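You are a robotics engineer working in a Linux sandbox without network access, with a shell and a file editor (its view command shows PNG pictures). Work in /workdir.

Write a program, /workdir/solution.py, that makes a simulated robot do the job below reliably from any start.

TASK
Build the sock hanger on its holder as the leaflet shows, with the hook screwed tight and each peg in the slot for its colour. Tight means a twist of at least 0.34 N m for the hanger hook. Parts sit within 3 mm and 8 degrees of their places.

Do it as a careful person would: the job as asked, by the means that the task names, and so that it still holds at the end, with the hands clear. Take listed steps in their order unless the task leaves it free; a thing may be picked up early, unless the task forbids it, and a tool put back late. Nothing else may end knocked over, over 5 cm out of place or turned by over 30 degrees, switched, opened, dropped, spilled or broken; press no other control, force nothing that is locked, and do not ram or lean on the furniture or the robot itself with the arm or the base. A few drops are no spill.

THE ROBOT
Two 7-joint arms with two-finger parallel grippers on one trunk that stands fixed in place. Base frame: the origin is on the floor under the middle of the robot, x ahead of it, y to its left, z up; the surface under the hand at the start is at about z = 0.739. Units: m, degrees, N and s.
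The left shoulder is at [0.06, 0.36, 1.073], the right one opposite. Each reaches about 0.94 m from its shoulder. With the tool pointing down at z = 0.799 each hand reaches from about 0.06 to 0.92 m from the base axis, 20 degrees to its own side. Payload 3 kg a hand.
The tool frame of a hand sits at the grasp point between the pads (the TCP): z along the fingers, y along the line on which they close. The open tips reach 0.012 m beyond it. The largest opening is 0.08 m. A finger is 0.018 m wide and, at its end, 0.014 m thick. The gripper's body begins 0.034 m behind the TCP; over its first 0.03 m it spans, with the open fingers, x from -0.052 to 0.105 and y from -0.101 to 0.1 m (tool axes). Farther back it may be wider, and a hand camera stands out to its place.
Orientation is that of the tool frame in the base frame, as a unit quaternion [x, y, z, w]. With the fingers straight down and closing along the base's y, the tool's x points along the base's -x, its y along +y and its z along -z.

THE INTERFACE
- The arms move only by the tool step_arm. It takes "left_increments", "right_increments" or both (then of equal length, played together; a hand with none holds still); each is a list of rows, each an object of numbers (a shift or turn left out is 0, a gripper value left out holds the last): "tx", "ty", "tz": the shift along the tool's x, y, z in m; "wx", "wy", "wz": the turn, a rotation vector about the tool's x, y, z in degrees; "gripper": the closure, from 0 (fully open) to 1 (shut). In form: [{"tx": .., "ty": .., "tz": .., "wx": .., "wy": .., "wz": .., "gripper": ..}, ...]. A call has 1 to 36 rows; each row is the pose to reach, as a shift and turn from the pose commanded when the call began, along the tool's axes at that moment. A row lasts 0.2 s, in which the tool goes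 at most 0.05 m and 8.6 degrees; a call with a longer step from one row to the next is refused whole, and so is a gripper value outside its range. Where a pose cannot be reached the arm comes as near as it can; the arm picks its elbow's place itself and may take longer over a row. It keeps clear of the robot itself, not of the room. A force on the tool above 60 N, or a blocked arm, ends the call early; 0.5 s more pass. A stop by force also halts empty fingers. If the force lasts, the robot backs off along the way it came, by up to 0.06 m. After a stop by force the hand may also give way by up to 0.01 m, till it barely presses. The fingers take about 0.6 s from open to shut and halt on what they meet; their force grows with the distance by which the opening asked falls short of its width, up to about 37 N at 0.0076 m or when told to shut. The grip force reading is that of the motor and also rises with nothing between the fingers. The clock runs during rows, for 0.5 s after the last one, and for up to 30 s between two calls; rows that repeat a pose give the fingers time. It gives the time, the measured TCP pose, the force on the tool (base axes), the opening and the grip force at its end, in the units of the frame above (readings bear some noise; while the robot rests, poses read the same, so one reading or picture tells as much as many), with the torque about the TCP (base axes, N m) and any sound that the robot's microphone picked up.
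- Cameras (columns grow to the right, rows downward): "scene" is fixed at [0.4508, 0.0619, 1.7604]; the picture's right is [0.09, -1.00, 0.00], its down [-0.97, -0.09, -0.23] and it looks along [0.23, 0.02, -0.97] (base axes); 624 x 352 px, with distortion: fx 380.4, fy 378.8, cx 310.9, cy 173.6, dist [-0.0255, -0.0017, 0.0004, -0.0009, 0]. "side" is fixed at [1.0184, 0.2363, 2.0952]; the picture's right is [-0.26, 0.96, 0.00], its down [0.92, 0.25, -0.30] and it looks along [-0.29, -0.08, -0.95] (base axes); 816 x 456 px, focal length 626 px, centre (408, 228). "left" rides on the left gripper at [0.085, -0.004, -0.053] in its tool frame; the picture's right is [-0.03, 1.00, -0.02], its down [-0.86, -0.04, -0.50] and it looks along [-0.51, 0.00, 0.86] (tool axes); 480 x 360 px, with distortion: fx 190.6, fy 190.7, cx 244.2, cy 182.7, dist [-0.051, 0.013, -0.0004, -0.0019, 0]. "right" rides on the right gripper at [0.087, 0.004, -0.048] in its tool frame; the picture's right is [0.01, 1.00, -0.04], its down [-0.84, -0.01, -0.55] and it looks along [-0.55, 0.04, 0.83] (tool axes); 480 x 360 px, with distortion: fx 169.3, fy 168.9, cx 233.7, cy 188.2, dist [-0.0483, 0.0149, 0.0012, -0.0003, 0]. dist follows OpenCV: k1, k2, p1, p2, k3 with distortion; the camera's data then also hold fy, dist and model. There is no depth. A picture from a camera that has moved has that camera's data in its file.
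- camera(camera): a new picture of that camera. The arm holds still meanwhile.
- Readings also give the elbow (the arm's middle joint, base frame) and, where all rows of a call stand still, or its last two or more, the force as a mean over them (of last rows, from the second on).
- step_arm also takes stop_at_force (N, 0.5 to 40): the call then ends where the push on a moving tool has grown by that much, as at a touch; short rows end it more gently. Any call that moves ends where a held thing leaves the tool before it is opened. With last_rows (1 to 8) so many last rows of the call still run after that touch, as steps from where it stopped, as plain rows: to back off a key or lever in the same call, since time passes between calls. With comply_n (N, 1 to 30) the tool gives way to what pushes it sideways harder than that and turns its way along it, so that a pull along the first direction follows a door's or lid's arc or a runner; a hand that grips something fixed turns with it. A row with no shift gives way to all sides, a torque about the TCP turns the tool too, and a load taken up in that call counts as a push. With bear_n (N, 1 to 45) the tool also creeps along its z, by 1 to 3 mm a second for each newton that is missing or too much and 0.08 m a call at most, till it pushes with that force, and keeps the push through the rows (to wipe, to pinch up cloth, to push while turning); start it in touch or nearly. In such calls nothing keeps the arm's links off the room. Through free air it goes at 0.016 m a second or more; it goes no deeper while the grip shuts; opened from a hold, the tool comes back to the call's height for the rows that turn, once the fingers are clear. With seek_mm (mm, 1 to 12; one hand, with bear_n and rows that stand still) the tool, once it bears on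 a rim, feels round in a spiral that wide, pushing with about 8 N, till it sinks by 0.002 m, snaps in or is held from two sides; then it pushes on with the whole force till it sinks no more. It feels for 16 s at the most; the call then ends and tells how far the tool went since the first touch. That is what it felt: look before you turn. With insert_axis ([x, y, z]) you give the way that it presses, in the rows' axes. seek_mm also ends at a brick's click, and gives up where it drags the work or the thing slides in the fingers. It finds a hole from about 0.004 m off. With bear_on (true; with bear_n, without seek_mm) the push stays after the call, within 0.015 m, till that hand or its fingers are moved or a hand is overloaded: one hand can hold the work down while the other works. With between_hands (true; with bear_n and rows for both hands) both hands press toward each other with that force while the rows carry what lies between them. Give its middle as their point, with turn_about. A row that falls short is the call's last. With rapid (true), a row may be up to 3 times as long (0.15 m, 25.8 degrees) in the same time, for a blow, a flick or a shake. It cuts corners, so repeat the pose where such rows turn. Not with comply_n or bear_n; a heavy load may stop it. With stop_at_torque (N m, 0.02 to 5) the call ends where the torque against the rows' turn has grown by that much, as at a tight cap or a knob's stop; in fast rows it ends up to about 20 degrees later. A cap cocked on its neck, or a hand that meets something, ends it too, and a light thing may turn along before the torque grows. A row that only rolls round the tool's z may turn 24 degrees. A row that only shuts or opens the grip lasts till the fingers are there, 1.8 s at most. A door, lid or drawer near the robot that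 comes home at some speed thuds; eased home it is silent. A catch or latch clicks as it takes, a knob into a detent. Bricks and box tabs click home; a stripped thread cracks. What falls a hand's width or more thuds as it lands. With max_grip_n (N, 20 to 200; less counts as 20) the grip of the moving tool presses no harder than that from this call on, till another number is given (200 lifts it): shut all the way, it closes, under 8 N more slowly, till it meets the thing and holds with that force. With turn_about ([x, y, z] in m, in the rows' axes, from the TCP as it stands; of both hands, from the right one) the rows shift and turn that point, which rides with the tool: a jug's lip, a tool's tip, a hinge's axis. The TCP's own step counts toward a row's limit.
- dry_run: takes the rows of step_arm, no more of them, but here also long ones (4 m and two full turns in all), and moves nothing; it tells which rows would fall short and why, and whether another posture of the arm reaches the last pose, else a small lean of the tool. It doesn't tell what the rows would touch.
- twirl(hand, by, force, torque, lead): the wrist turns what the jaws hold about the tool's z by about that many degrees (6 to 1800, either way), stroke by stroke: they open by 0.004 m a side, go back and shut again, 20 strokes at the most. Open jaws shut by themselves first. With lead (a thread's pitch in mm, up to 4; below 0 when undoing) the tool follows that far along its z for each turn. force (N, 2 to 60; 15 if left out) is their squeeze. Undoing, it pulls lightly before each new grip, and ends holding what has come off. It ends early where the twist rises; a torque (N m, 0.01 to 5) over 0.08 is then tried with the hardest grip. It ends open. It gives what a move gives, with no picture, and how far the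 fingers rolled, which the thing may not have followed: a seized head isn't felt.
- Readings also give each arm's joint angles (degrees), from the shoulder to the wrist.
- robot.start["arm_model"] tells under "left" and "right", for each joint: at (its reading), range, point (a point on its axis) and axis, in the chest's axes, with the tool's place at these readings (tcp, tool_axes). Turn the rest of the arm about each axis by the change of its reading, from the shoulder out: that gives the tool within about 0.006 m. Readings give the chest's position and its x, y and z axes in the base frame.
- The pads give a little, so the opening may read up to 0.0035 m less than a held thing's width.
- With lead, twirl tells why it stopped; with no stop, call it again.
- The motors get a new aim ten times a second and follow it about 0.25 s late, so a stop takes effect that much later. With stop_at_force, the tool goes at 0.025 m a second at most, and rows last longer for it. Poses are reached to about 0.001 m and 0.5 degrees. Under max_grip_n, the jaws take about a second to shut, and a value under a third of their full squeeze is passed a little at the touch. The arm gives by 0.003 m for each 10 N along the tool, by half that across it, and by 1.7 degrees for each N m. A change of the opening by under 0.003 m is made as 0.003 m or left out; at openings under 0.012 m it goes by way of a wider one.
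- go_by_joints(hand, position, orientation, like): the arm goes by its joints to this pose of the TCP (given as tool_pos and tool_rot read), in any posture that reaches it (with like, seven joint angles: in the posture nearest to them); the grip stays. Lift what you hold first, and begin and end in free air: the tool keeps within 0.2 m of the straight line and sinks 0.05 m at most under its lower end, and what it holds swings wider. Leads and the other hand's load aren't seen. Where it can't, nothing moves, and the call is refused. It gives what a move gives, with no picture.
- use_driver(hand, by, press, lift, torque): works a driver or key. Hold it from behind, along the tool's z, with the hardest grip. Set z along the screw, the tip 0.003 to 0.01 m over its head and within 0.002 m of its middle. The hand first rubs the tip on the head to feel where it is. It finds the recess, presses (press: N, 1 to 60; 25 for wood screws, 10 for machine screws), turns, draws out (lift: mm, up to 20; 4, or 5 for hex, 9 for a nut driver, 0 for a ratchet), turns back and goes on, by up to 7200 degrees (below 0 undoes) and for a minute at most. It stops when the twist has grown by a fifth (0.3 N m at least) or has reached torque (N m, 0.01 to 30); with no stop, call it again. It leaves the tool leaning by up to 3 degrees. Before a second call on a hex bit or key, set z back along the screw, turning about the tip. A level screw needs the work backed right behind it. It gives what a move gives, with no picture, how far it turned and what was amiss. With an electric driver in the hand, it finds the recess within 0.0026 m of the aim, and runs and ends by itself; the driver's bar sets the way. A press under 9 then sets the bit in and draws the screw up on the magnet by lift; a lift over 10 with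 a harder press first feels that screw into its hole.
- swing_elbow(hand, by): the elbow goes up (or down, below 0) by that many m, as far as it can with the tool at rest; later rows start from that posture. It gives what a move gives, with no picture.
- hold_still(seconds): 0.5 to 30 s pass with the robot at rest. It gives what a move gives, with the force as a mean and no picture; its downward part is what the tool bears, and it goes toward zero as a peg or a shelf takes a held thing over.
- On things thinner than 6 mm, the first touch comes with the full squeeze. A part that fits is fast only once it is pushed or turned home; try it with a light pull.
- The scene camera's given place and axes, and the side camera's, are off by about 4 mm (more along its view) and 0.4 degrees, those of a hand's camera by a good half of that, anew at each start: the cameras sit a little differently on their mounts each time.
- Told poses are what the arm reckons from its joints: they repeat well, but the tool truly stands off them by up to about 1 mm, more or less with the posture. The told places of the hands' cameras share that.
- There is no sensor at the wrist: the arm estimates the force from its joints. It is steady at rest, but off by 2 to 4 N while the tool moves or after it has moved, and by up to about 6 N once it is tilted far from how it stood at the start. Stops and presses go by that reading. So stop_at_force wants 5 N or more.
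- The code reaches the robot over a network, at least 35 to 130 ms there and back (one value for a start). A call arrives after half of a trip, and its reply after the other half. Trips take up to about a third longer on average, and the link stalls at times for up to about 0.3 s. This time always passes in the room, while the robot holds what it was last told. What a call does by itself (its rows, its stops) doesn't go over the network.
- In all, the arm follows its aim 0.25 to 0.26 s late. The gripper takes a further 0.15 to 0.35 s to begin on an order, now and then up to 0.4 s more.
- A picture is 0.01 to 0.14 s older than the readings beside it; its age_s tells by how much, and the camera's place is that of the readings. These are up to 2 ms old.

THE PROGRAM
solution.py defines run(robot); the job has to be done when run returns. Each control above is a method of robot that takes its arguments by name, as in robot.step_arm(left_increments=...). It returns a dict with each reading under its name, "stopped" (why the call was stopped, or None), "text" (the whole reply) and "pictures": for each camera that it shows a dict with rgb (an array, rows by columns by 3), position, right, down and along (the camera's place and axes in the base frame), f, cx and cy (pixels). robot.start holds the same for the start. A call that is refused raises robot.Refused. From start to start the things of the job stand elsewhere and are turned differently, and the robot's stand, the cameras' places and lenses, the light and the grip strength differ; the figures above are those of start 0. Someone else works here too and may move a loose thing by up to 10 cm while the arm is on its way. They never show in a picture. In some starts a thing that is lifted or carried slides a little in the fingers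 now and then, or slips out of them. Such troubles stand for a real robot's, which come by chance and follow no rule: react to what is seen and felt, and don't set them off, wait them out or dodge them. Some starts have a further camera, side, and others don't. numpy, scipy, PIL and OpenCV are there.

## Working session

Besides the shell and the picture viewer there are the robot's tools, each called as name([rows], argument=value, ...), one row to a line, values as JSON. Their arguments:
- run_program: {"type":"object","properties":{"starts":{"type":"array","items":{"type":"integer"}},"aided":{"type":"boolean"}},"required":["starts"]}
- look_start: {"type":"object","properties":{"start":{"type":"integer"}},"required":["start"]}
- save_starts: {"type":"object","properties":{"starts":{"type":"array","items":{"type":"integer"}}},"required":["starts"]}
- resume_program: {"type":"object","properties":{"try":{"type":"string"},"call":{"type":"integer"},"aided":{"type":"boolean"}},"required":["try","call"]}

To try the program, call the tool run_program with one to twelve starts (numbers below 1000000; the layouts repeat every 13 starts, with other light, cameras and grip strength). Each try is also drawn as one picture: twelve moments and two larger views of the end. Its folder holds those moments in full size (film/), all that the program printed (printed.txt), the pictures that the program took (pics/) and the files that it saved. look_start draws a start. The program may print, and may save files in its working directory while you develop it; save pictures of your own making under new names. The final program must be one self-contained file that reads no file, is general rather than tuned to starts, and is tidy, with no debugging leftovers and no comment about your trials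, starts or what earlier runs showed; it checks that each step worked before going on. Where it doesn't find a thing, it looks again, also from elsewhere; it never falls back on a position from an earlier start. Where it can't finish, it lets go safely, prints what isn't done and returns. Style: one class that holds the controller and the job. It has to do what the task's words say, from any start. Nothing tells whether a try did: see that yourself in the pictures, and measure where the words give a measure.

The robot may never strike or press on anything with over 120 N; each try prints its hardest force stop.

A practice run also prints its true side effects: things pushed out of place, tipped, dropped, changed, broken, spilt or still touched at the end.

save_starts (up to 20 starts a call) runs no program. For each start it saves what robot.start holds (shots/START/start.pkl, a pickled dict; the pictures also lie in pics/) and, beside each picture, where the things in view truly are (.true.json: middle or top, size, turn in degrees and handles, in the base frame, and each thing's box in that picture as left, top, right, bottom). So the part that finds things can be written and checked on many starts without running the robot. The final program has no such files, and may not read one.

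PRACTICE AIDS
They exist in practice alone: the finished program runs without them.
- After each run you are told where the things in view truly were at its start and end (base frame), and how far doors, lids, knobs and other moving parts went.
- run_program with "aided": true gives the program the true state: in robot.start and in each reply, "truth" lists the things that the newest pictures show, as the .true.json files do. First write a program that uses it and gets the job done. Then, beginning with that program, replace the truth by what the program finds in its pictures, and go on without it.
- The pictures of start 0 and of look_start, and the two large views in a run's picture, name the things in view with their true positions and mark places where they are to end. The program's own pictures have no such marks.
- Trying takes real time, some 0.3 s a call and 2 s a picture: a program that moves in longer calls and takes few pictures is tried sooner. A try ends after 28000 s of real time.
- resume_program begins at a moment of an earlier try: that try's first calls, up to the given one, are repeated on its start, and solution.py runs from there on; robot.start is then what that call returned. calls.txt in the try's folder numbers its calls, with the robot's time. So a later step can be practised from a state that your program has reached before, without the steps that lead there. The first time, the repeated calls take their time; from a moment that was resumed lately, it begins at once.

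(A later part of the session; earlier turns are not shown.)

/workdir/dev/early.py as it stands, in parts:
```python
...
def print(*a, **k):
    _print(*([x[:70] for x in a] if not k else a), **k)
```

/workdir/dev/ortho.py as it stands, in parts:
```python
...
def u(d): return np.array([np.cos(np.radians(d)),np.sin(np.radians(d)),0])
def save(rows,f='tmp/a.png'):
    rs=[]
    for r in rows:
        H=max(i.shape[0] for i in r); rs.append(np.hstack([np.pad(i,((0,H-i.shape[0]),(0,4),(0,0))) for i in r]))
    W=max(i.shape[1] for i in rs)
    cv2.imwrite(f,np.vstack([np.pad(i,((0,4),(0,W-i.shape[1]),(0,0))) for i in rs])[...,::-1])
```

run_program(starts=[136,137,138,139,140,141,142,143,144,145,146,147])

```text
start 136: the program ran to its end; ended at 1318 s after 830 calls; force stops 0; side effects: none; picture: runs/047_start136/film.png
truly, at the start (base frame, m): hanger hub middle [0.789, 0.07, 0.761], turned -96.0 degrees; hanger arm middle [0.563, 0.302, 0.746], turned 97.0 degrees; hanger arm middle [0.849, 0.297, 0.746], turned 70.0 degrees; hanger arm middle [0.678, 0.07, 0.746], turned -134.0 degrees; hanger arm middle [0.726, 0.225, 0.746], turned -76.0 degrees; hanger peg middle [0.587, -0.16, 0.783], turned 91.0 degrees; hanger peg middle [0.635, -0.204, 0.783], turned 91.0 degrees; hanger peg middle [0.811, -0.263, 0.783], turned 131.0 degrees; hanger peg middle [0.588, -0.205, 0.783], turned 91.0 degrees; hanger peg middle [0.782, -0.229, 0.783], turned 131.0 degrees; hanger peg middle [0.587, -0.115, 0.783], turned 91.0 degrees; hanger peg middle [0.752, -0.195, 0.783], turned 131.0 degrees; hanger peg middle [0.847, -0.233, 0.783], turned 131.0 degrees; hanger peg middle [0.634, -0.159, 0.783], turned 91.0 degrees; hanger peg middle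 [0.788, -0.164, 0.783], turned 131.0 degrees; hanger peg middle [0.634, -0.114, 0.783], turned 91.0 degrees
truly, at the end (base frame, m): hanger hub middle [0.719, 0.064, 0.814], turned 46.0 degrees; hanger arm middle [0.658, 0.121, 0.815], turned 137.0 degrees; hanger arm middle [0.778, 0.124, 0.815], turned 46.0 degrees; hanger arm middle [0.661, 0.003, 0.815], turned -134.0 degrees; hanger arm middle [0.78, 0.006, 0.815], turned -43.0 degrees; hanger peg middle [0.761, 0.107, 0.796], turned -134.0 degrees; hanger peg middle [0.675, 0.105, 0.796], turned 137.0 degrees; hanger peg middle [0.677, 0.02, 0.796], turned -135.0 degrees; hanger peg middle [0.763, 0.022, 0.796], turned 137.0 degrees; hanger peg middle [0.651, 0.128, 0.796], turned -44.0 degrees; hanger peg middle [0.784, 0.131, 0.796], turned 47.0 degrees; hanger peg middle [0.654, -0.004, 0.796], turned 46.0 degrees; hanger peg middle [0.787, 0.0, 0.796], turned 136.0 degrees; hanger peg middle [0.627, 0.151, 0.796], turned 136.0 degrees; hanger peg middle [0.631, -0.028, 0.796], turned 47.0 degrees; hanger peg middle [0.808, 0.155, 0.796], turned 45.0 degrees

start 137: the program ran to its end; ended at 1461 s after 885 calls; force stops 0; side effects: none; picture: runs/047_start137/film.png
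truly, at the start (base frame, m): hanger hub middle [0.537, 0.441, 0.758], turned -81.0 degrees; hanger arm middle [0.792, 0.353, 0.744], turned -4.0 degrees; hanger arm middle [0.716, 0.426, 0.744], turned 21.0 degrees; hanger arm middle [0.641, 0.146, 0.744], turned 40.0 degrees; hanger arm middle [0.871, 0.477, 0.744], turned -28.0 degrees; hanger peg middle [0.616, -0.078, 0.779], turned 108.0 degrees; hanger peg middle [0.643, -0.159, 0.779], turned 108.0 degrees; hanger peg middle [0.773, -0.113, 0.779], turned 92.0 degrees; hanger peg middle [0.672, -0.104, 0.779], turned 108.0 degrees; hanger peg middle [0.776, -0.156, 0.779], turned 94.0 degrees; hanger peg middle [0.629, -0.118, 0.779], turned 108.0 degrees; hanger peg middle [0.818, -0.11, 0.779], turned -87.0 degrees; hanger peg middle [0.77, -0.07, 0.779], turned 95.0 degrees; hanger peg middle [0.686, -0.145, 0.779], turned 108.0 degrees; hanger peg middle [0.815, -0.067, 0.779], turned -88.0 degrees; hanger peg middle [0.659, -0.063, 0.779], turned 108.0 degrees
truly, at the end (base frame, m): hanger hub middle [0.741, 0.117, 0.809], turned -128.0 degrees; hanger arm middle [0.791, 0.18, 0.81], turned 52.0 degrees; hanger arm middle [0.692, 0.053, 0.81], turned -127.0 degrees; hanger arm middle [0.677, 0.166, 0.81], turned 143.0 degrees; hanger arm middle [0.805, 0.068, 0.81], turned -38.0 degrees; hanger peg middle [0.777, 0.163, 0.792], turned -129.0 degrees; hanger peg middle [0.695, 0.153, 0.792], turned 141.0 degrees; hanger peg middle [0.706, 0.071, 0.792], turned 53.0 degrees; hanger peg middle [0.787, 0.082, 0.792], turned 143.0 degrees; hanger peg middle [0.686, 0.046, 0.792], turned 49.0 degrees; hanger peg middle [0.797, 0.188, 0.792], turned 51.0 degrees; hanger peg middle [0.669, 0.172,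 0.792], turned -40.0 degrees; hanger peg middle [0.812, 0.062, 0.792], turned 143.0 degrees; hanger peg middle [0.838, 0.043, 0.792], turned 142.0 degrees; hanger peg middle [0.644, 0.191, 0.792], turned -39.0 degrees; hanger peg middle [0.817, 0.213, 0.792], turned 52.0 degrees

start 138: the program ran to its end; ended at 1391 s after 801 calls; force stops 0; side effects: none; picture: runs/047_start138/film.png
truly, at the start (base frame, m): hanger hub middle [0.654, 0.255, 0.775], turned -6.0 degrees; hanger arm middle [0.545, 0.13, 0.76], turned 96.0 degrees; hanger arm middle [0.575, 0.397, 0.76], turned -35.0 degrees; hanger arm middle [0.844, 0.493, 0.76], turned -129.0 degrees; hanger arm middle [0.819, 0.221, 0.76], turned -140.0 degrees; hanger peg middle [0.651, -0.129, 0.796], turned 105.0 degrees; hanger peg middle [0.695, -0.118, 0.796], turned 105.0 degrees; hanger peg middle [0.789, -0.058, 0.796], turned 89.0 degrees; hanger peg middle [0.673, -0.034, 0.796], turned 105.0 degrees; hanger peg middle [0.788, -0.102, 0.796], turned 89.0 degrees; hanger peg middle [0.684, -0.076, 0.796], turned 105.0 degrees; hanger peg middle [0.834, -0.016, 0.796], turned 89.0 degrees; hanger peg middle [0.833, -0.102, 0.796], turned 89.0 degrees; hanger peg middle [0.64, -0.087, 0.796], turned -73.0 degrees; hanger peg middle [0.789, -0.015, 0.796], turned 89.0 degrees; hanger peg middle [0.629, -0.046, 0.796], turned 105.0 degrees
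truly, at the end (base frame, m): hanger hub middle [0.702, 0.162, 0.826], turned -129.0 degrees; hanger arm middle [0.753, 0.225, 0.827], turned 51.0 degrees; hanger arm middle [0.765, 0.111, 0.827], turned -39.0 degrees; hanger arm middle [0.639, 0.213, 0.827], turned 141.0 degrees; hanger arm middle [0.651, 0.099, 0.827], turned -129.0 degrees; hanger peg middle [0.657, 0.199, 0.808], turned -39.0 degrees; hanger peg middle [0.739, 0.208, 0.808], turned 51.0 degrees; hanger peg middle [0.665, 0.117, 0.808], turned 48.0 degrees; hanger peg middle [0.747, 0.126, 0.808], turned 141.0 degrees; hanger peg middle [0.645, 0.092, 0.808], turned 51.0 degrees; hanger peg middle [0.772, 0.106, 0.808], turned -39.0 degrees; hanger peg middle [0.759, 0.233, 0.808], turned 51.0 degrees; hanger peg middle [0.632, 0.219, 0.808], turned 140.0 degrees; hanger peg middle [0.625, 0.067, 0.808], turned -127.0 degrees; hanger peg middle [0.797, 0.085, 0.808], turned 142.0 degrees; hanger peg middle [0.779, 0.257, 0.808], turned 51.0 degrees

start 139: the program ran to its end; ended at 1315 s after 823 calls; force stops 0; side effects: none; picture: runs/047_start139/film.png
truly, at the start (base frame, m): hanger hub middle [0.9, 0.151, 0.756], turned 5.0 degrees; hanger arm middle [0.772, 0.18, 0.742], turned -43.0 degrees; hanger arm middle [0.605, -0.141, 0.742], turned 42.0 degrees; hanger arm middle [0.859, -0.046, 0.742], turned -89.0 degrees; hanger arm middle [0.752, -0.178, 0.742], turned 65.0 degrees; hanger peg middle [0.563, -0.265, 0.777], turned 94.0 degrees; hanger peg middle [0.613, -0.348, 0.777], turned -85.0 degrees; hanger peg middle [0.803, -0.385, 0.777], turned 80.0 degrees; hanger peg middle [0.608, -0.262, 0.777], turned 93.0 degrees; hanger peg middle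 [0.81, -0.343, 0.777], turned -102.0 degrees; hanger peg middle [0.566, -0.308, 0.777], turned 94.0 degrees; hanger peg middle [0.862, -0.309, 0.777], turned 80.0 degrees; hanger peg middle [0.854, -0.351, 0.777], turned 80.0 degrees; hanger peg middle [0.61, -0.305, 0.777], turned 94.0 degrees; hanger peg middle [0.847, -0.393, 0.777], turned 80.0 degrees; hanger peg middle [0.569, -0.351, 0.777], turned 94.0 degrees
truly, at the end (base frame, m): hanger hub middle [0.701, -0.098, 0.806], turned 39.0 degrees; hanger arm middle [0.64, -0.149, 0.808], turned -140.0 degrees; hanger arm middle [0.65, -0.037, 0.808], turned 130.0 degrees; hanger arm middle [0.752, -0.16, 0.808], turned -50.0 degrees; hanger arm middle [0.764, -0.048, 0.808], turned 39.0 degrees; hanger peg middle [0.665, -0.054, 0.789], turned 130.0 degrees; hanger peg middle [0.746, -0.062, 0.789], turned -140.0 degrees; hanger peg middle [0.738, -0.143, 0.789], turned -51.0 degrees; hanger peg middle [0.657, -0.135, 0.789], turned 39.0 degrees; hanger peg middle [0.633, -0.155, 0.789], turned -142.0 degrees; hanger peg middle [0.758, -0.167, 0.789], turned 130.0 degrees; hanger peg middle [0.771, -0.042, 0.789], turned 39.0 degrees; hanger peg middle [0.644, -0.03, 0.789], turned 130.0 degrees; hanger peg middle [0.624, -0.006, 0.789], turned -50.0 degrees; hanger peg middle [0.796, -0.023, 0.789], turned 39.0 degrees; hanger peg middle [0.779, -0.191, 0.789], turned 130.0 degrees

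start 140: the program ran to its end; ended at 1349 s after 866 calls; force stops 0; side effects: none; picture: runs/047_start140/film.png
truly, at the start (base frame, m): hanger hub middle [0.759, 0.237, 0.773], turned 10.0 degrees; hanger arm middle [0.634, 0.24, 0.758], turned 73.0 degrees; hanger arm middle [0.918, 0.14, 0.758], turned 96.0 degrees; hanger arm middle [0.622, 0.108, 0.758], turned 176.0 degrees; hanger arm middle [0.834, 0.042, 0.758], turned -32.0 degrees; hanger peg middle [0.624, -0.279, 0.794], turned -97.0 degrees; hanger peg middle [0.621, -0.323, 0.794], turned 86.0 degrees; hanger peg middle [0.766, -0.317, 0.794], turned 60.0 degrees; hanger peg middle [0.67, -0.282, 0.794], turned 86.0 degrees; hanger peg middle [0.788, -0.279, 0.794], turned 60.0 degrees; hanger peg middle [0.664, -0.37, 0.794], turned 86.0 degrees; hanger peg middle [0.81, -0.241, 0.794], turned 60.0 degrees; hanger peg middle [0.85, -0.264, 0.794], turned 60.0 degrees; hanger peg middle [0.667, -0.326, 0.794], turned 86.0 degrees; hanger peg middle [0.806, -0.34, 0.794], turned 60.0 degrees; hanger peg middle [0.618, -0.367, 0.794], turned 89.0 degrees
truly, at the end (base frame, m): hanger hub middle [0.733, -0.034, 0.825], turned 41.0 degrees; hanger arm middle [0.795, 0.02, 0.826], turned 41.0 degrees; hanger arm middle [0.678, 0.028, 0.826], turned 132.0 degrees; hanger arm middle [0.787, -0.096, 0.826], turned -48.0 degrees; hanger arm middle [0.67, -0.087, 0.826], turned -139.0 degrees; hanger peg middle [0.778, 0.005, 0.807], turned -142.0 degrees; hanger peg middle [0.693, 0.01, 0.807], turned 131.0 degrees; hanger peg middle [0.688, -0.072, 0.807], turned -139.0 degrees; hanger peg middle [0.772, -0.078, 0.807], turned -48.0 degrees; hanger peg middle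 [0.793, -0.103, 0.807], turned 132.0 degrees; hanger peg middle [0.672, 0.035, 0.807], turned -48.0 degrees; hanger peg middle [0.663, -0.094, 0.807], turned 41.0 degrees; hanger peg middle [0.802, 0.026, 0.807], turned 41.0 degrees; hanger peg middle [0.827, 0.048, 0.807], turned -139.0 degrees; hanger peg middle [0.815, -0.127, 0.807], turned 132.0 degrees; hanger peg middle [0.65, 0.059, 0.807], turned -46.0 degrees

start 141: the program ran to its end; ended at 1326 s after 802 calls; force stops 0; side effects: none; picture: runs/047_start141/film.png
truly, at the start (base frame, m): hanger hub middle [0.89, 0.288, 0.766], turned 89.0 degrees; hanger arm middle [0.682, -0.068, 0.751], turned 44.0 degrees; hanger arm middle [0.688, 0.131, 0.751], turned -95.0 degrees; hanger arm middle [0.871, -0.065, 0.751], turned 18.0 degrees; hanger arm middle [0.588, 0.045, 0.751], turned -90.0 degrees; hanger peg middle [0.593, -0.258, 0.787], turned 74.0 degrees; hanger peg middle [0.625, -0.312, 0.787], turned 74.0 degrees; hanger peg middle [0.815, -0.384, 0.787], turned 59.0 degrees; hanger peg middle [0.637, -0.27, 0.787], turned 74.0 degrees; hanger peg middle [0.753, -0.398, 0.787], turned 59.0 degrees; hanger peg middle [0.581, -0.3, 0.787], turned 74.0 degrees; hanger peg middle [0.798, -0.323, 0.787], turned 59.0 degrees; hanger peg middle [0.776, -0.361, 0.787], turned 59.0 degrees; hanger peg middle [0.613, -0.354, 0.787], turned 74.0 degrees; hanger peg middle [0.792, -0.421, 0.787], turned 59.0 degrees; hanger peg middle [0.569, -0.342, 0.787], turned 74.0 degrees
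truly, at the end (base frame, m): hanger hub middle [0.729, -0.073, 0.817], turned 41.0 degrees; hanger arm middle [0.675, -0.013, 0.818], turned 133.0 degrees; hanger arm middle [0.669, -0.127, 0.818], turned -138.0 degrees; hanger arm middle [0.784, -0.134, 0.818], turned -48.0 degrees; hanger arm middle [0.79, -0.019, 0.818], turned 43.0 degrees; hanger peg middle [0.773, -0.034, 0.799], turned 42.0 degrees; hanger peg middle [0.686, -0.112, 0.799], turned 45.0 degrees; hanger peg middle [0.768, -0.117, 0.799], turned -47.0 degrees; hanger peg middle [0.69, -0.03, 0.799], turned 133.0 degrees; hanger peg middle [0.661, -0.133, 0.799], turned 42.0 degrees; hanger peg middle [0.797, -0.012, 0.799], turned -137.0 degrees; hanger peg middle [0.79, -0.141, 0.799], turned 133.0 degrees; hanger peg middle [0.668, -0.006, 0.799], turned -47.0 degrees; hanger peg middle [0.812, -0.164, 0.799], turned 135.0 degrees; hanger peg middle [0.638, -0.155, 0.799], turned 42.0 degrees; hanger peg middle [0.821, 0.01, 0.799], turned -136.0 degrees

start 142: the program ran to its end; ended at 1302 s after 801 calls; force stops 0; side effects: none; picture: runs/047_start142/film.png
truly, at the start (base frame, m): hanger hub middle [0.783, -0.118, 0.763], turned 97.0 degrees; hanger arm middle [0.596, 0.189, 0.747], turned -89.0 degrees; hanger arm middle [0.901, 0.245, 0.747], turned 146.0 degrees; hanger arm middle [0.883, 0.369, 0.747], turned -156.0 degrees; hanger arm middle [0.672, -0.065, 0.747], turned 121.0 degrees; hanger peg middle [0.813, -0.317, 0.785], turned 96.0 degrees; hanger peg middle [0.679, -0.313, 0.785], turned 93.0 degrees; hanger peg middle [0.854, -0.222, 0.785], turned 98.0 degrees; hanger peg middle [0.806, -0.226, 0.785], turned 96.0 degrees; hanger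 peg middle [0.676, -0.268, 0.785], turned 92.0 degrees; hanger peg middle [0.681, -0.359, 0.785], turned 93.0 degrees; hanger peg middle [0.86, -0.313, 0.785], turned 94.0 degrees; hanger peg middle [0.726, -0.311, 0.785], turned -83.0 degrees; hanger peg middle [0.729, -0.356, 0.785], turned 93.0 degrees; hanger peg middle [0.857, -0.268, 0.785], turned 94.0 degrees; hanger peg middle [0.81, -0.271, 0.785], turned -86.0 degrees
truly, at the end (base frame, m): hanger hub middle [0.762, -0.009, 0.816], turned 138.0 degrees; hanger arm middle [0.819, 0.054, 0.817], turned 48.0 degrees; hanger arm middle [0.699, 0.048, 0.817], turned 138.0 degrees; hanger arm middle [0.704, -0.072, 0.817], turned -132.0 degrees; hanger arm middle [0.825, -0.066, 0.817], turned -42.0 degrees; hanger peg middle [0.72, -0.055, 0.798], turned -131.0 degrees; hanger peg middle [0.803, 0.036, 0.798], turned 47.0 degrees; hanger peg middle [0.808, -0.05, 0.798], turned 141.0 degrees; hanger peg middle [0.717, 0.032, 0.798], turned 139.0 degrees; hanger peg middle [0.825, 0.061, 0.798], turned 46.0 degrees; hanger peg middle [0.698, -0.08, 0.798], turned 48.0 degrees; hanger peg middle [0.832, -0.072, 0.798], turned 139.0 degrees; hanger peg middle [0.692, 0.055, 0.798], turned 141.0 degrees; hanger peg middle [0.848, 0.086, 0.798], turned -132.0 degrees; hanger peg middle [0.858, -0.095, 0.798], turned 137.0 degrees; hanger peg middle [0.667, 0.077, 0.798], turned 139.0 degrees

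start 143: the program ran to its end; ended at 1360 s after 877 calls; force stops 0; side effects: none; picture: runs/047_start143/film.png
truly, at the start (base frame, m): hanger hub middle [0.749, 0.234, 0.765], turned -135.0 degrees; hanger arm middle [0.534, 0.34, 0.75], turned -63.0 degrees; hanger arm middle [0.686, 0.351, 0.75], turned -71.0 degrees; hanger arm middle [0.811, 0.422, 0.75], turned -56.0 degrees; hanger arm middle [0.625, 0.178, 0.75], turned 76.0 degrees; hanger peg middle [0.604, -0.134, 0.786], turned 95.0 degrees; hanger peg middle [0.652, -0.173, 0.786], turned 95.0 degrees; hanger peg middle [0.814, -0.14, 0.786], turned 97.0 degrees; hanger peg middle [0.645, -0.087, 0.786], turned -86.0 degrees; hanger peg middle [0.853, -0.091, 0.786], turned 97.0 degrees; hanger peg middle [0.6, -0.091, 0.786], turned 95.0 degrees; hanger peg middle [0.803, -0.054, 0.786], turned 97.0 degrees; hanger peg middle [0.859, -0.134, 0.786], turned 97.0 degrees; hanger peg middle [0.649, -0.13, 0.786], turned 95.0 degrees; hanger peg middle [0.848, -0.048, 0.786], turned -79.0 degrees; hanger peg middle [0.608, -0.177, 0.786], turned 92.0 degrees
truly, at the end (base frame, m): hanger hub middle [0.704, 0.1, 0.815], turned -130.0 degrees; hanger arm middle [0.766, 0.049, 0.817], turned -39.0 degrees; hanger arm middle [0.642, 0.152, 0.817], turned 140.0 degrees; hanger arm middle [0.653, 0.039, 0.817], turned -130.0 degrees; hanger arm middle [0.757, 0.162, 0.817], turned 49.0 degrees; hanger peg middle [0.742, 0.145, 0.798], turned -131.0 degrees; hanger peg middle [0.667, 0.056, 0.798], turned -131.0 degrees; hanger peg middle [0.66, 0.138, 0.798], turned 141.0 degrees; hanger peg middle [0.749, 0.063, 0.798], turned -40.0 degrees; hanger peg middle [0.647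, 0.032, 0.798], turned 50.0 degrees; hanger peg middle [0.763, 0.169, 0.798], turned 49.0 degrees; hanger peg middle [0.635, 0.158, 0.798], turned 140.0 degrees; hanger peg middle [0.773, 0.043, 0.798], turned 141.0 degrees; hanger peg middle [0.626, 0.007, 0.798], turned 49.0 degrees; hanger peg middle [0.798, 0.023, 0.798], turned -38.0 degrees; hanger peg middle [0.784, 0.193, 0.798], turned 49.0 degrees

start 144: the program ran to its end; ended at 1394 s after 877 calls; force stops 0; side effects: none; picture: runs/047_start144/film.png
truly, at the start (base frame, m): hanger hub middle [0.57, 0.006, 0.759], turned -115.0 degrees; hanger arm middle [0.604, 0.226, 0.744], turned 10.0 degrees; hanger arm middle [0.73, 0.341, 0.744], turned -104.0 degrees; hanger arm middle [0.593, 0.365, 0.744], turned 54.0 degrees; hanger arm middle [0.758, 0.107, 0.744], turned -86.0 degrees; hanger peg middle [0.629, -0.137, 0.781], turned 108.0 degrees; hanger peg middle [0.702, -0.208, 0.781], turned 108.0 degrees; hanger peg middle [0.784, -0.134, 0.781], turned 104.0 degrees; hanger peg middle [0.657, -0.223, 0.781], turned 108.0 degrees; hanger peg middle [0.806, -0.221, 0.781], turned 104.0 degrees; hanger peg middle [0.643, -0.18, 0.781], turned 108.0 degrees; hanger peg middle [0.84, -0.167, 0.781], turned 104.0 degrees; hanger peg middle [0.795, -0.178, 0.781], turned 104.0 degrees; hanger peg middle [0.688, -0.166, 0.781], turned 108.0 degrees; hanger peg middle [0.83, -0.123, 0.781], turned 104.0 degrees; hanger peg middle [0.674, -0.123, 0.781], turned 108.0 degrees
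truly, at the end (base frame, m): hanger hub middle [0.712, 0.038, 0.812], turned -41.0 degrees; hanger arm middle [0.768, 0.101, 0.814], turned 48.0 degrees; hanger arm middle [0.776, -0.018, 0.814], turned -41.0 degrees; hanger arm middle [0.649, 0.093, 0.814], turned 139.0 degrees; hanger arm middle [0.657, -0.025, 0.814], turned -131.0 degrees; hanger peg middle [0.752, 0.083, 0.794], turned -132.0 degrees; hanger peg middle [0.672, -0.008, 0.794], turned -132.0 degrees; hanger peg middle [0.758, -0.002, 0.794], turned 137.0 degrees; hanger peg middle [0.666, 0.078, 0.794], turned -43.0 degrees; hanger peg middle [0.651, -0.033, 0.794], turned 49.0 degrees; hanger peg middle [0.774, 0.108, 0.794], turned 49.0 degrees; hanger peg middle [0.783, -0.024, 0.794], turned 137.0 degrees; hanger peg middle [0.642, 0.099, 0.794], turned -41.0 degrees; hanger peg middle [0.616, 0.122, 0.794], turned 136.0 degrees; hanger peg middle [0.808, -0.046, 0.794], turned 139.0 degrees; hanger peg middle [0.796, 0.133, 0.794], turned 45.0 degrees

start 145: the program ran to its end; ended at 1368 s after 873 calls; force stops 0; side effects: none; picture: runs/047_start145/film.png
truly, at the start (base frame, m): hanger hub middle [0.923, 0.543, 0.763], turned 104.0 degrees; hanger arm middle [0.65, 0.357, 0.748], turned 82.0 degrees; hanger arm middle [0.772, 0.506, 0.748], turned -87.0 degrees; hanger arm middle [0.576, 0.253, 0.748], turned -40.0 degrees; hanger arm middle [0.702, 0.337, 0.748], turned 81.0 degrees; hanger peg middle [0.588, -0.095, 0.784], turned 95.0 degrees; hanger peg middle [0.637, -0.135, 0.784], turned 95.0 degrees; hanger peg middle [0.751, -0.102, 0.784], turned 57.0 degrees; hanger peg middle [0.634, -0.091, 0.784], turned 95.0 degrees; hanger peg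 middle [0.813, -0.09, 0.784], turned 57.0 degrees; hanger peg middle [0.592, -0.138, 0.784], turned 93.0 degrees; hanger peg middle [0.789, -0.126, 0.784], turned -123.0 degrees; hanger peg middle [0.765, -0.163, 0.784], turned 57.0 degrees; hanger peg middle [0.641, -0.178, 0.784], turned 95.0 degrees; hanger peg middle [0.727, -0.138, 0.784], turned 57.0 degrees; hanger peg middle [0.596, -0.182, 0.784], turned 95.0 degrees
truly, at the end (base frame, m): hanger hub middle [0.724, 0.164, 0.814], turned -40.0 degrees; hanger arm middle [0.776, 0.226, 0.815], turned 50.0 degrees; hanger arm middle [0.672, 0.101, 0.815], turned -130.0 degrees; hanger arm middle [0.785, 0.111, 0.815], turned -41.0 degrees; hanger arm middle [0.661, 0.215, 0.815], turned 141.0 degrees; hanger peg middle [0.679, 0.201, 0.796], turned -40.0 degrees; hanger peg middle [0.768, 0.126, 0.796], turned 140.0 degrees; hanger peg middle [0.687, 0.119, 0.796], turned 50.0 degrees; hanger peg middle [0.762, 0.209, 0.796], turned -130.0 degrees; hanger peg middle [0.782, 0.233, 0.796], turned 50.0 degrees; hanger peg middle [0.793, 0.105, 0.796], turned -43.0 degrees; hanger peg middle [0.666, 0.094, 0.796], turned -126.0 degrees; hanger peg middle [0.654, 0.221, 0.796], turned 141.0 degrees; hanger peg middle [0.63, 0.242, 0.796], turned 140.0 degrees; hanger peg middle [0.817, 0.084, 0.796], turned 141.0 degrees; hanger peg middle [0.803, 0.258, 0.796], turned 51.0 degrees

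start 146: the program ran to its end; ended at 1349 s after 805 calls; force stops 0; side effects: none; picture: runs/047_start146/film.png
truly, at the start (base frame, m): hanger hub middle [0.835, 0.515, 0.758], turned -158.0 degrees; hanger arm middle [0.884, 0.251, 0.742], turned -165.0 degrees; hanger arm middle [0.635, 0.142, 0.742], turned 175.0 degrees; hanger arm middle [0.669, 0.292, 0.742], turned 12.0 degrees; hanger arm middle [0.784, 0.345, 0.742], turned -76.0 degrees; hanger peg middle [0.603, -0.166, 0.78], turned 74.0 degrees; hanger peg middle [0.624, -0.265, 0.78], turned 74.0 degrees; hanger peg middle [0.804, -0.192, 0.78], turned 59.0 degrees; hanger peg middle [0.636, -0.222, 0.78], turned 74.0 degrees; hanger peg middle [0.781, -0.23, 0.78], turned -119.0 degrees; hanger peg middle [0.591, -0.209, 0.78], turned 74.0 degrees; hanger peg middle [0.828, -0.153, 0.78], turned 59.0 degrees; hanger peg middle [0.821, -0.255, 0.78], turned 59.0 degrees; hanger peg middle [0.648, -0.178, 0.78], turned 74.0 degrees; hanger peg middle [0.868, -0.178, 0.78], turned 59.0 degrees; hanger peg middle [0.578, -0.252, 0.78], turned 74.0 degrees
truly, at the end (base frame, m): hanger hub middle [0.719, 0.073, 0.811], turned 134.0 degrees; hanger arm middle [0.661, 0.134, 0.812], turned 134.0 degrees; hanger arm middle [0.779, 0.132, 0.812], turned 45.0 degrees; hanger arm middle [0.778, 0.013, 0.812], turned -46.0 degrees; hanger arm middle [0.658, 0.015, 0.812], turned -136.0 degrees; hanger peg middle [0.762, 0.116, 0.793], turned -137.0 degrees; hanger peg middle [0.677, 0.117, 0.793], turned 133.0 degrees; hanger peg middle [0.675, 0.032, 0.792], turned -136.0 degrees; hanger peg middle [0.762, 0.03, 0.792], turned 135.0 degrees; hanger peg middle [0.785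, 0.006, 0.793], turned -45.0 degrees; hanger peg middle [0.786, 0.139, 0.793], turned 45.0 degrees; hanger peg middle [0.654, 0.141, 0.792], turned -47.0 degrees; hanger peg middle [0.651, 0.009, 0.792], turned 47.0 degrees; hanger peg middle [0.81, 0.163, 0.793], turned 44.0 degrees; hanger peg middle [0.631, 0.166, 0.793], turned 135.0 degrees; hanger peg middle [0.808, -0.018, 0.793], turned 134.0 degrees

start 147: the program ran to its end; ended at 1593 s after 954 calls; force stops 0; side effects: none; picture: runs/047_start147/film.png
truly, at the start (base frame, m): hanger hub middle [0.623, 0.379, 0.761], turned 153.0 degrees; hanger arm middle [0.55, 0.267, 0.746], turned 84.0 degrees; hanger arm middle [0.728, 0.228, 0.746], turned -125.0 degrees; hanger arm middle [0.766, 0.1, 0.746], turned -83.0 degrees; hanger arm middle [0.819, 0.314, 0.746], turned -85.0 degrees; hanger peg middle [0.662, -0.227, 0.782], turned 78.0 degrees; hanger peg middle [0.688, -0.323, 0.782], turned -105.0 degrees; hanger peg middle [0.811, -0.234, 0.782], turned 75.0 degrees; hanger peg middle [0.707, -0.237, 0.782], turned -99.0 degrees; hanger peg middle [0.822, -0.192, 0.782], turned 75.0 degrees; hanger peg middle [0.653, -0.27, 0.782], turned 78.0 degrees; hanger peg middle [0.834, -0.149, 0.782], turned 75.0 degrees; hanger peg middle [0.866, -0.204, 0.782], turned 75.0 degrees; hanger peg middle [0.697, -0.28, 0.782], turned 78.0 degrees; hanger peg middle [0.878, -0.161, 0.782], turned 75.0 degrees; hanger peg middle [0.643, -0.313, 0.782], turned 78.0 degrees
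truly, at the end (base frame, m): hanger hub middle [0.731, 0.031, 0.813], turned 139.0 degrees; hanger arm middle [0.678, -0.032, 0.814], turned -130.0 degrees; hanger arm middle [0.785, 0.093, 0.814], turned 49.0 degrees; hanger arm middle [0.794, -0.022, 0.814], turned -40.0 degrees; hanger arm middle [0.669, 0.085, 0.814], turned 139.0 degrees; hanger peg middle [0.77, 0.076, 0.795], turned 50.0 degrees; hanger peg middle [0.776, -0.007, 0.795], turned 137.0 degrees; hanger peg middle [0.692, -0.014, 0.795], turned -130.0 degrees; hanger peg middle [0.686, 0.07, 0.795], turned -38.0 degrees; hanger peg middle [0.801, -0.028, 0.795], turned -40.0 degrees; hanger peg middle [0.662, 0.091, 0.795], turned -40.0 degrees; hanger peg middle [0.672, -0.039, 0.795], turned 50.0 degrees; hanger peg middle [0.791, 0.101, 0.795], turned 50.0 degrees; hanger peg middle [0.65, -0.064, 0.795], turned 50.0 degrees; hanger peg middle [0.826, -0.049, 0.795], turned 139.0 degrees; hanger peg middle [0.813, 0.125, 0.795], turned 50.0 degrees
```

```bash
cd /workdir; ls runs/047_start147 runs/047_start147/film; ls runs/047_start147/pics | tail -4; cat runs/047_*/printed.txt | head; head -c 600 runs/047_start147/calls.txt; grep -i "torque" runs/047_start147/calls.txt | tail -12 | cut -c1-260
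```

```text
runs/047_start147:
calls.txt
film
film.png
pics
printed.txt
solution.py

runs/047_start147/film:
00_0s.png
01_43s.png
02_121s.png
03_170s.png
04_242s.png
05_361s.png
06_566s.png
07_779s.png
08_966s.png
09_1132s.png
10_1397s.png
11_1593s.png
976_right.json
976_right.png
990_right.json
990_right.png
1 3.2 s step_arm
2 4.4 s step_arm
3 4.4 s camera
4 6.4 s step_arm
5 6.5 s camera
6 11.2 s step_arm
7 14.0 s step_arm
8 14.0 s camera
9 16.0 s step_arm
10 16.0 s camera
11 17.8 s step_arm
12 17.9 s camera
13 26.4 s step_arm
14 26.5 s camera
15 28.6 s step_arm
16 28.6 s camera
17 31.4 s step_arm
18 31.5 s camera
19 34.2 s step_arm
20 34.3 s camera
21 38.3 s step_arm
22 43.5 s step_arm
23 43.5 s camera
24 46.4 s step_arm
25 46.5 s camera
26 49.3 s step_arm
27 49.3 s camera
28 52.1 s step_arm
29 52.2 s camera
30 80.6 s step_arm
31 80.7 s camera
32 86.0 s step_arm
33 90.5 s step_arm
34 94.1 s step_
```

```bash
cd /workdir && rm -f tmp/a.png tmp/b.png && python - <<'E'
import cv2,glob,numpy as np
A=[];B=[]
for s in range(136,148):
    f=sorted(glob.glob(f'runs/047_start{s}/film/11_*'))[0]; im=cv2.imread(f)
    h,w=im.shape[:2]
    c=cv2.resize(im[int(.18*h):int(.92*h),int(.22*w):int(.85*w)],(520,344),interpolation=cv2.INTER_CUBIC)
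    cv2.putText(c,str(s),(5,20),0,.6,(0,0,0),2); A.append(c)
    ps=sorted(glob.glob(f'runs/047_start{s}/pics/*.png'),key=lambda p:int(p.split('/')[-1].split('_')[0]))
    im=cv2.imread(ps[-1])[::-1,::-1]
    c=cv2.resize(im[30:330,80:400],(400,375),interpolation=cv2.INTER_CUBIC); cv2.putText(c,str(s),(5,20),0,.6,(0,255,255),2); B.append(c)
print(h,w)
cv2.imwrite('tmp/a.png',np.vstack([np.hstack(A[i:i+3]) for i in range(0,12,3)]))
cv2.imwrite('tmp/b.png',np.vstack([np.hstack(B[i:i+4]) for i in range(0,12,4)]))
E
```

```text
400 640
```

View /workdir/tmp/a.png

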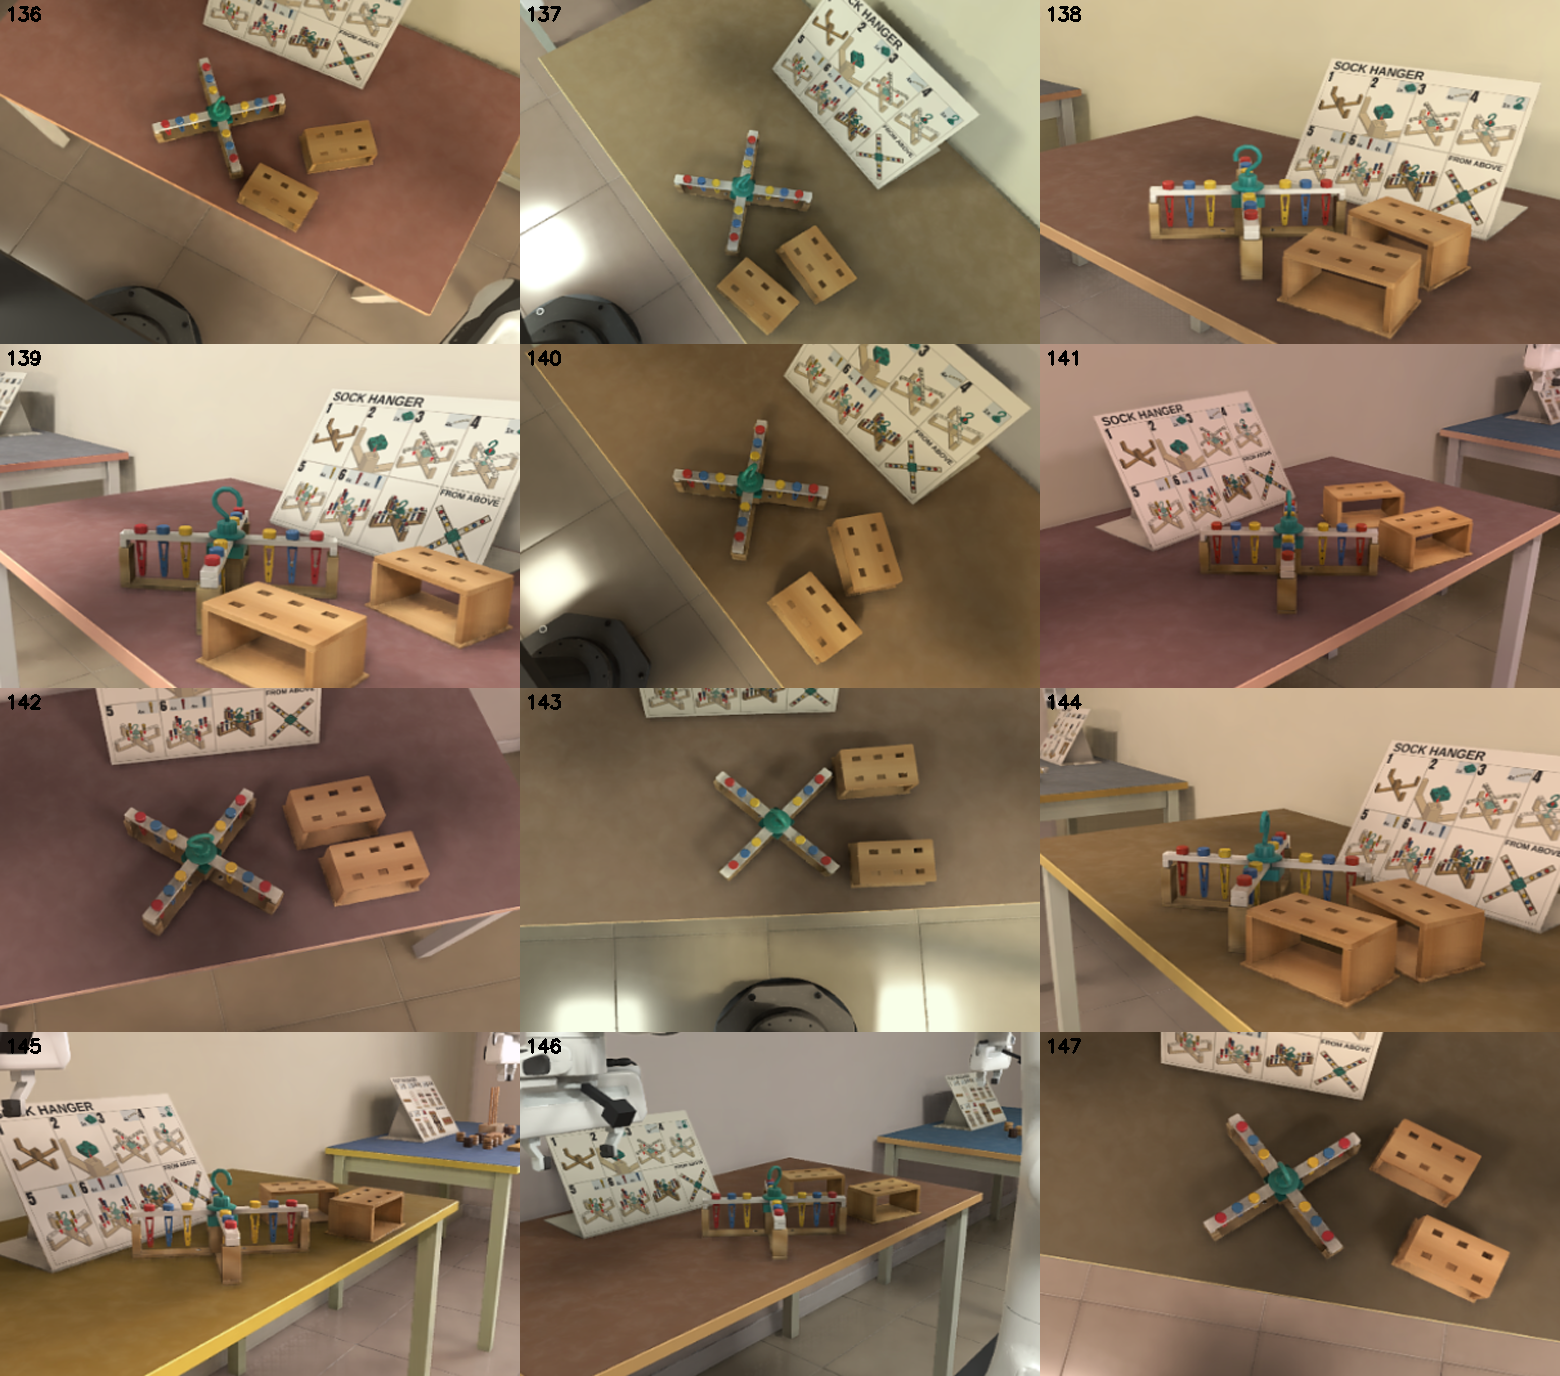

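View /workdir/tmp/b.png

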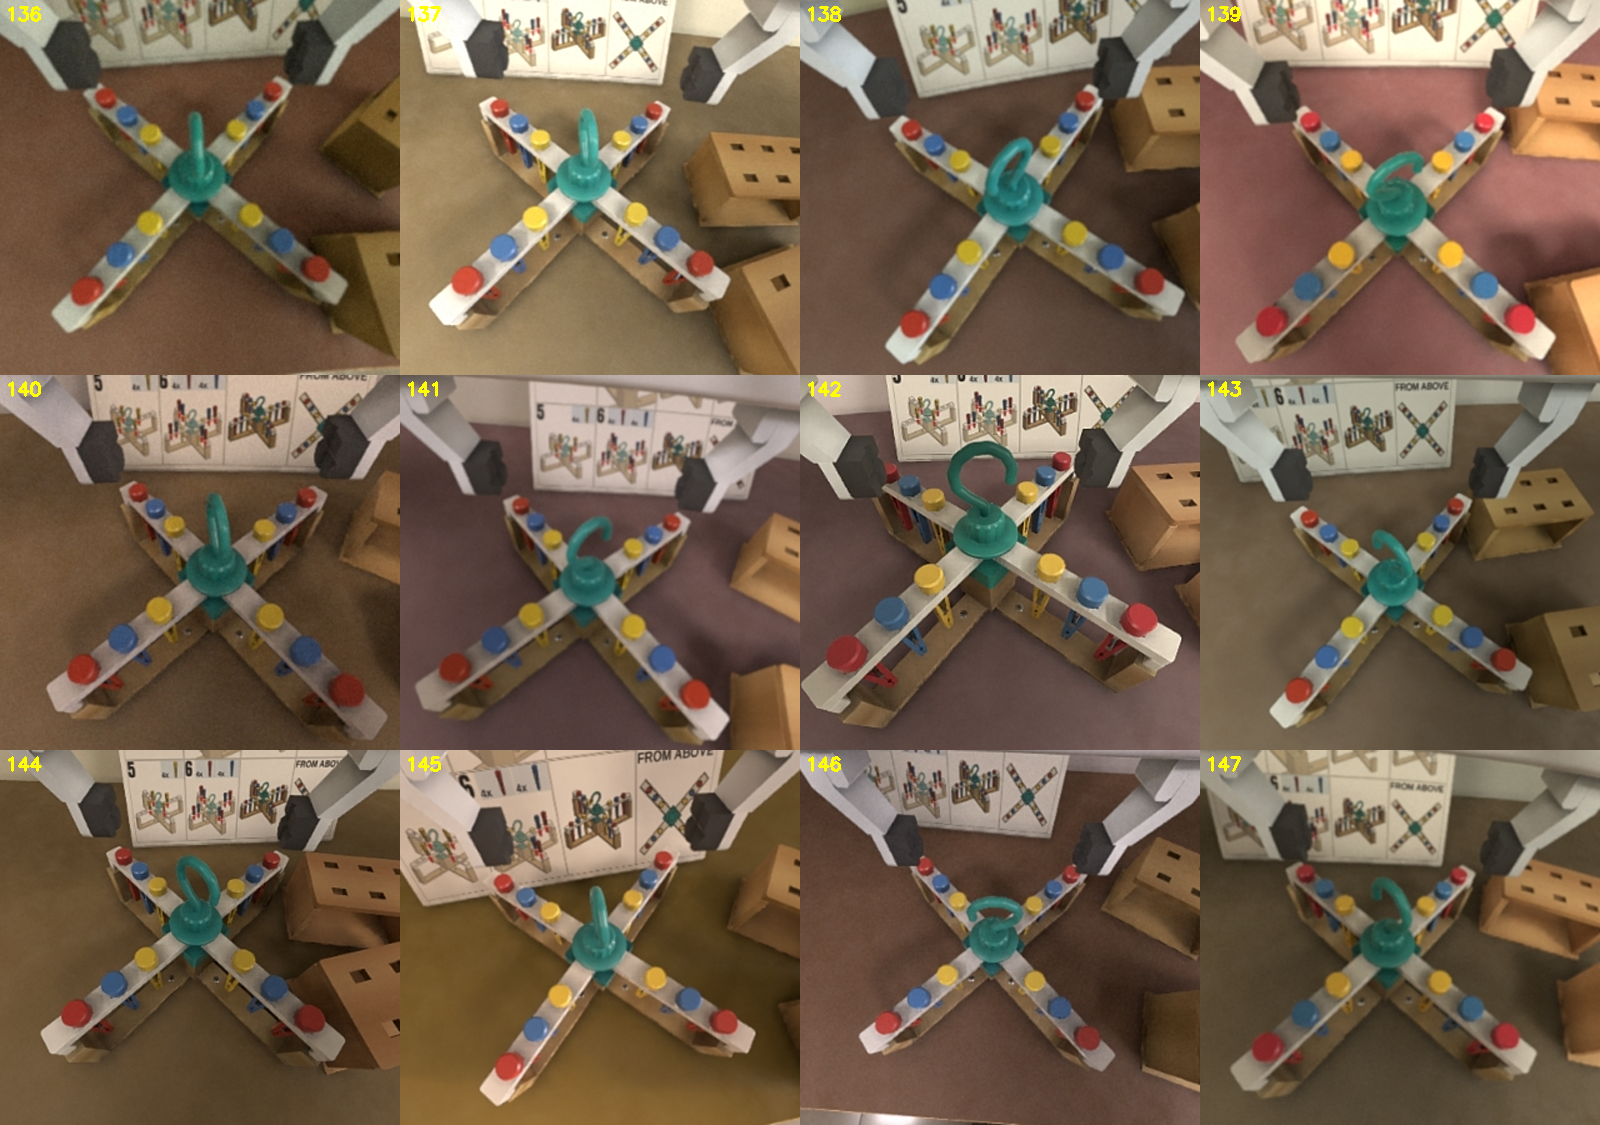

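```bash
cd /workdir && cmp solution.py runs/047_start147/solution.py && echo same_file; echo "twist, logged build of the same source:"; grep -B7 "=tighten" runs/046_start126/log.txt | grep -o "Tz [-0-9.]*\|=tighten.*" | tr '\n' ' '; echo; grep -A14 "^ *screw" runs/046_start126/log.txt | grep -o "Tz [-0-9.]*" | tr '\n' ' '; echo; python - <<'E'
import glob
for d in ['runs/046_start126']+sorted(glob.glob('runs/047_*')):
    C=[(int(l.split()[0]),float(l.split()[1]),l.split()[3]) for l in open(d+'/calls.txt') if l[0].isdigit()]
    cams=[i for i,c in enumerate(C) if c[2]=='camera']
    runs=[[cams[0]]]
    for a,b in zip(cams,cams[1:]):
        if b-a<=4: runs[-1].append(b)
        else: runs.append([b])
    print(d[-3:],len(cams),'pictures; bursts after survey:',[(C[r[0]][0],int(C[r[0]][1]),len(r)) for r in runs if len(r)>=5 and r[0]>38])
E
```

```text
same_file
twist, logged build of the same source:
Tz 0.06 Tz 0.06 Tz 0.0 Tz 0.1 Tz 0.1 Tz 0.1 Tz 0.07 =tighten False  Tz 0.1 Tz 0.05 Tz 0.0 Tz 0.08 Tz 0.05 Tz 0.1 Tz 0.07 =tighten False  Tz 0.63 Tz 0.71 Tz 0.62 Tz 0.59 Tz 0.73 Tz 0.66 Tz 0.62 =tighten True  
Tz -0.03 Tz 0.03 Tz -0.01 Tz -0.02 Tz 0.08 Tz 0.09 Tz 0.09 Tz 0.0 Tz 0.07 Tz 0.08 Tz -0.14 Tz 0.03 
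126 102 pictures; bursts after survey: [(74, 190, 6), (103, 264, 5)]
136 86 pictures; bursts after survey: []
137 113 pictures; bursts after survey: [(61, 149, 9), (98, 225, 6), (213, 431, 10)]
138 104 pictures; bursts after survey: [(118, 229, 5), (140, 278, 7), (172, 349, 10)]
139 102 pictures; bursts after survey: [(49, 120, 8), (85, 200, 5), (188, 395, 7)]
140 96 pictures; bursts after survey: [(47, 113, 6), (75, 176, 6)]
141 94 pictures; bursts after survey: [(157, 319, 10)]
142 92 pictures; bursts after survey: [(48, 113, 6)]
143 95 pictures; bursts after survey: [(120, 220, 5)]
144 102 pictures; bursts after survey: [(115, 225, 7), (163, 318, 10)]
145 98 pictures; bursts after survey: [(49, 117, 6), (146, 279, 6)]
146 94 pictures; bursts after survey: [(139, 274, 10)]
147 114 pictures; bursts after survey: [(100, 198, 11), (139, 283, 6), (186, 403, 7)]
```

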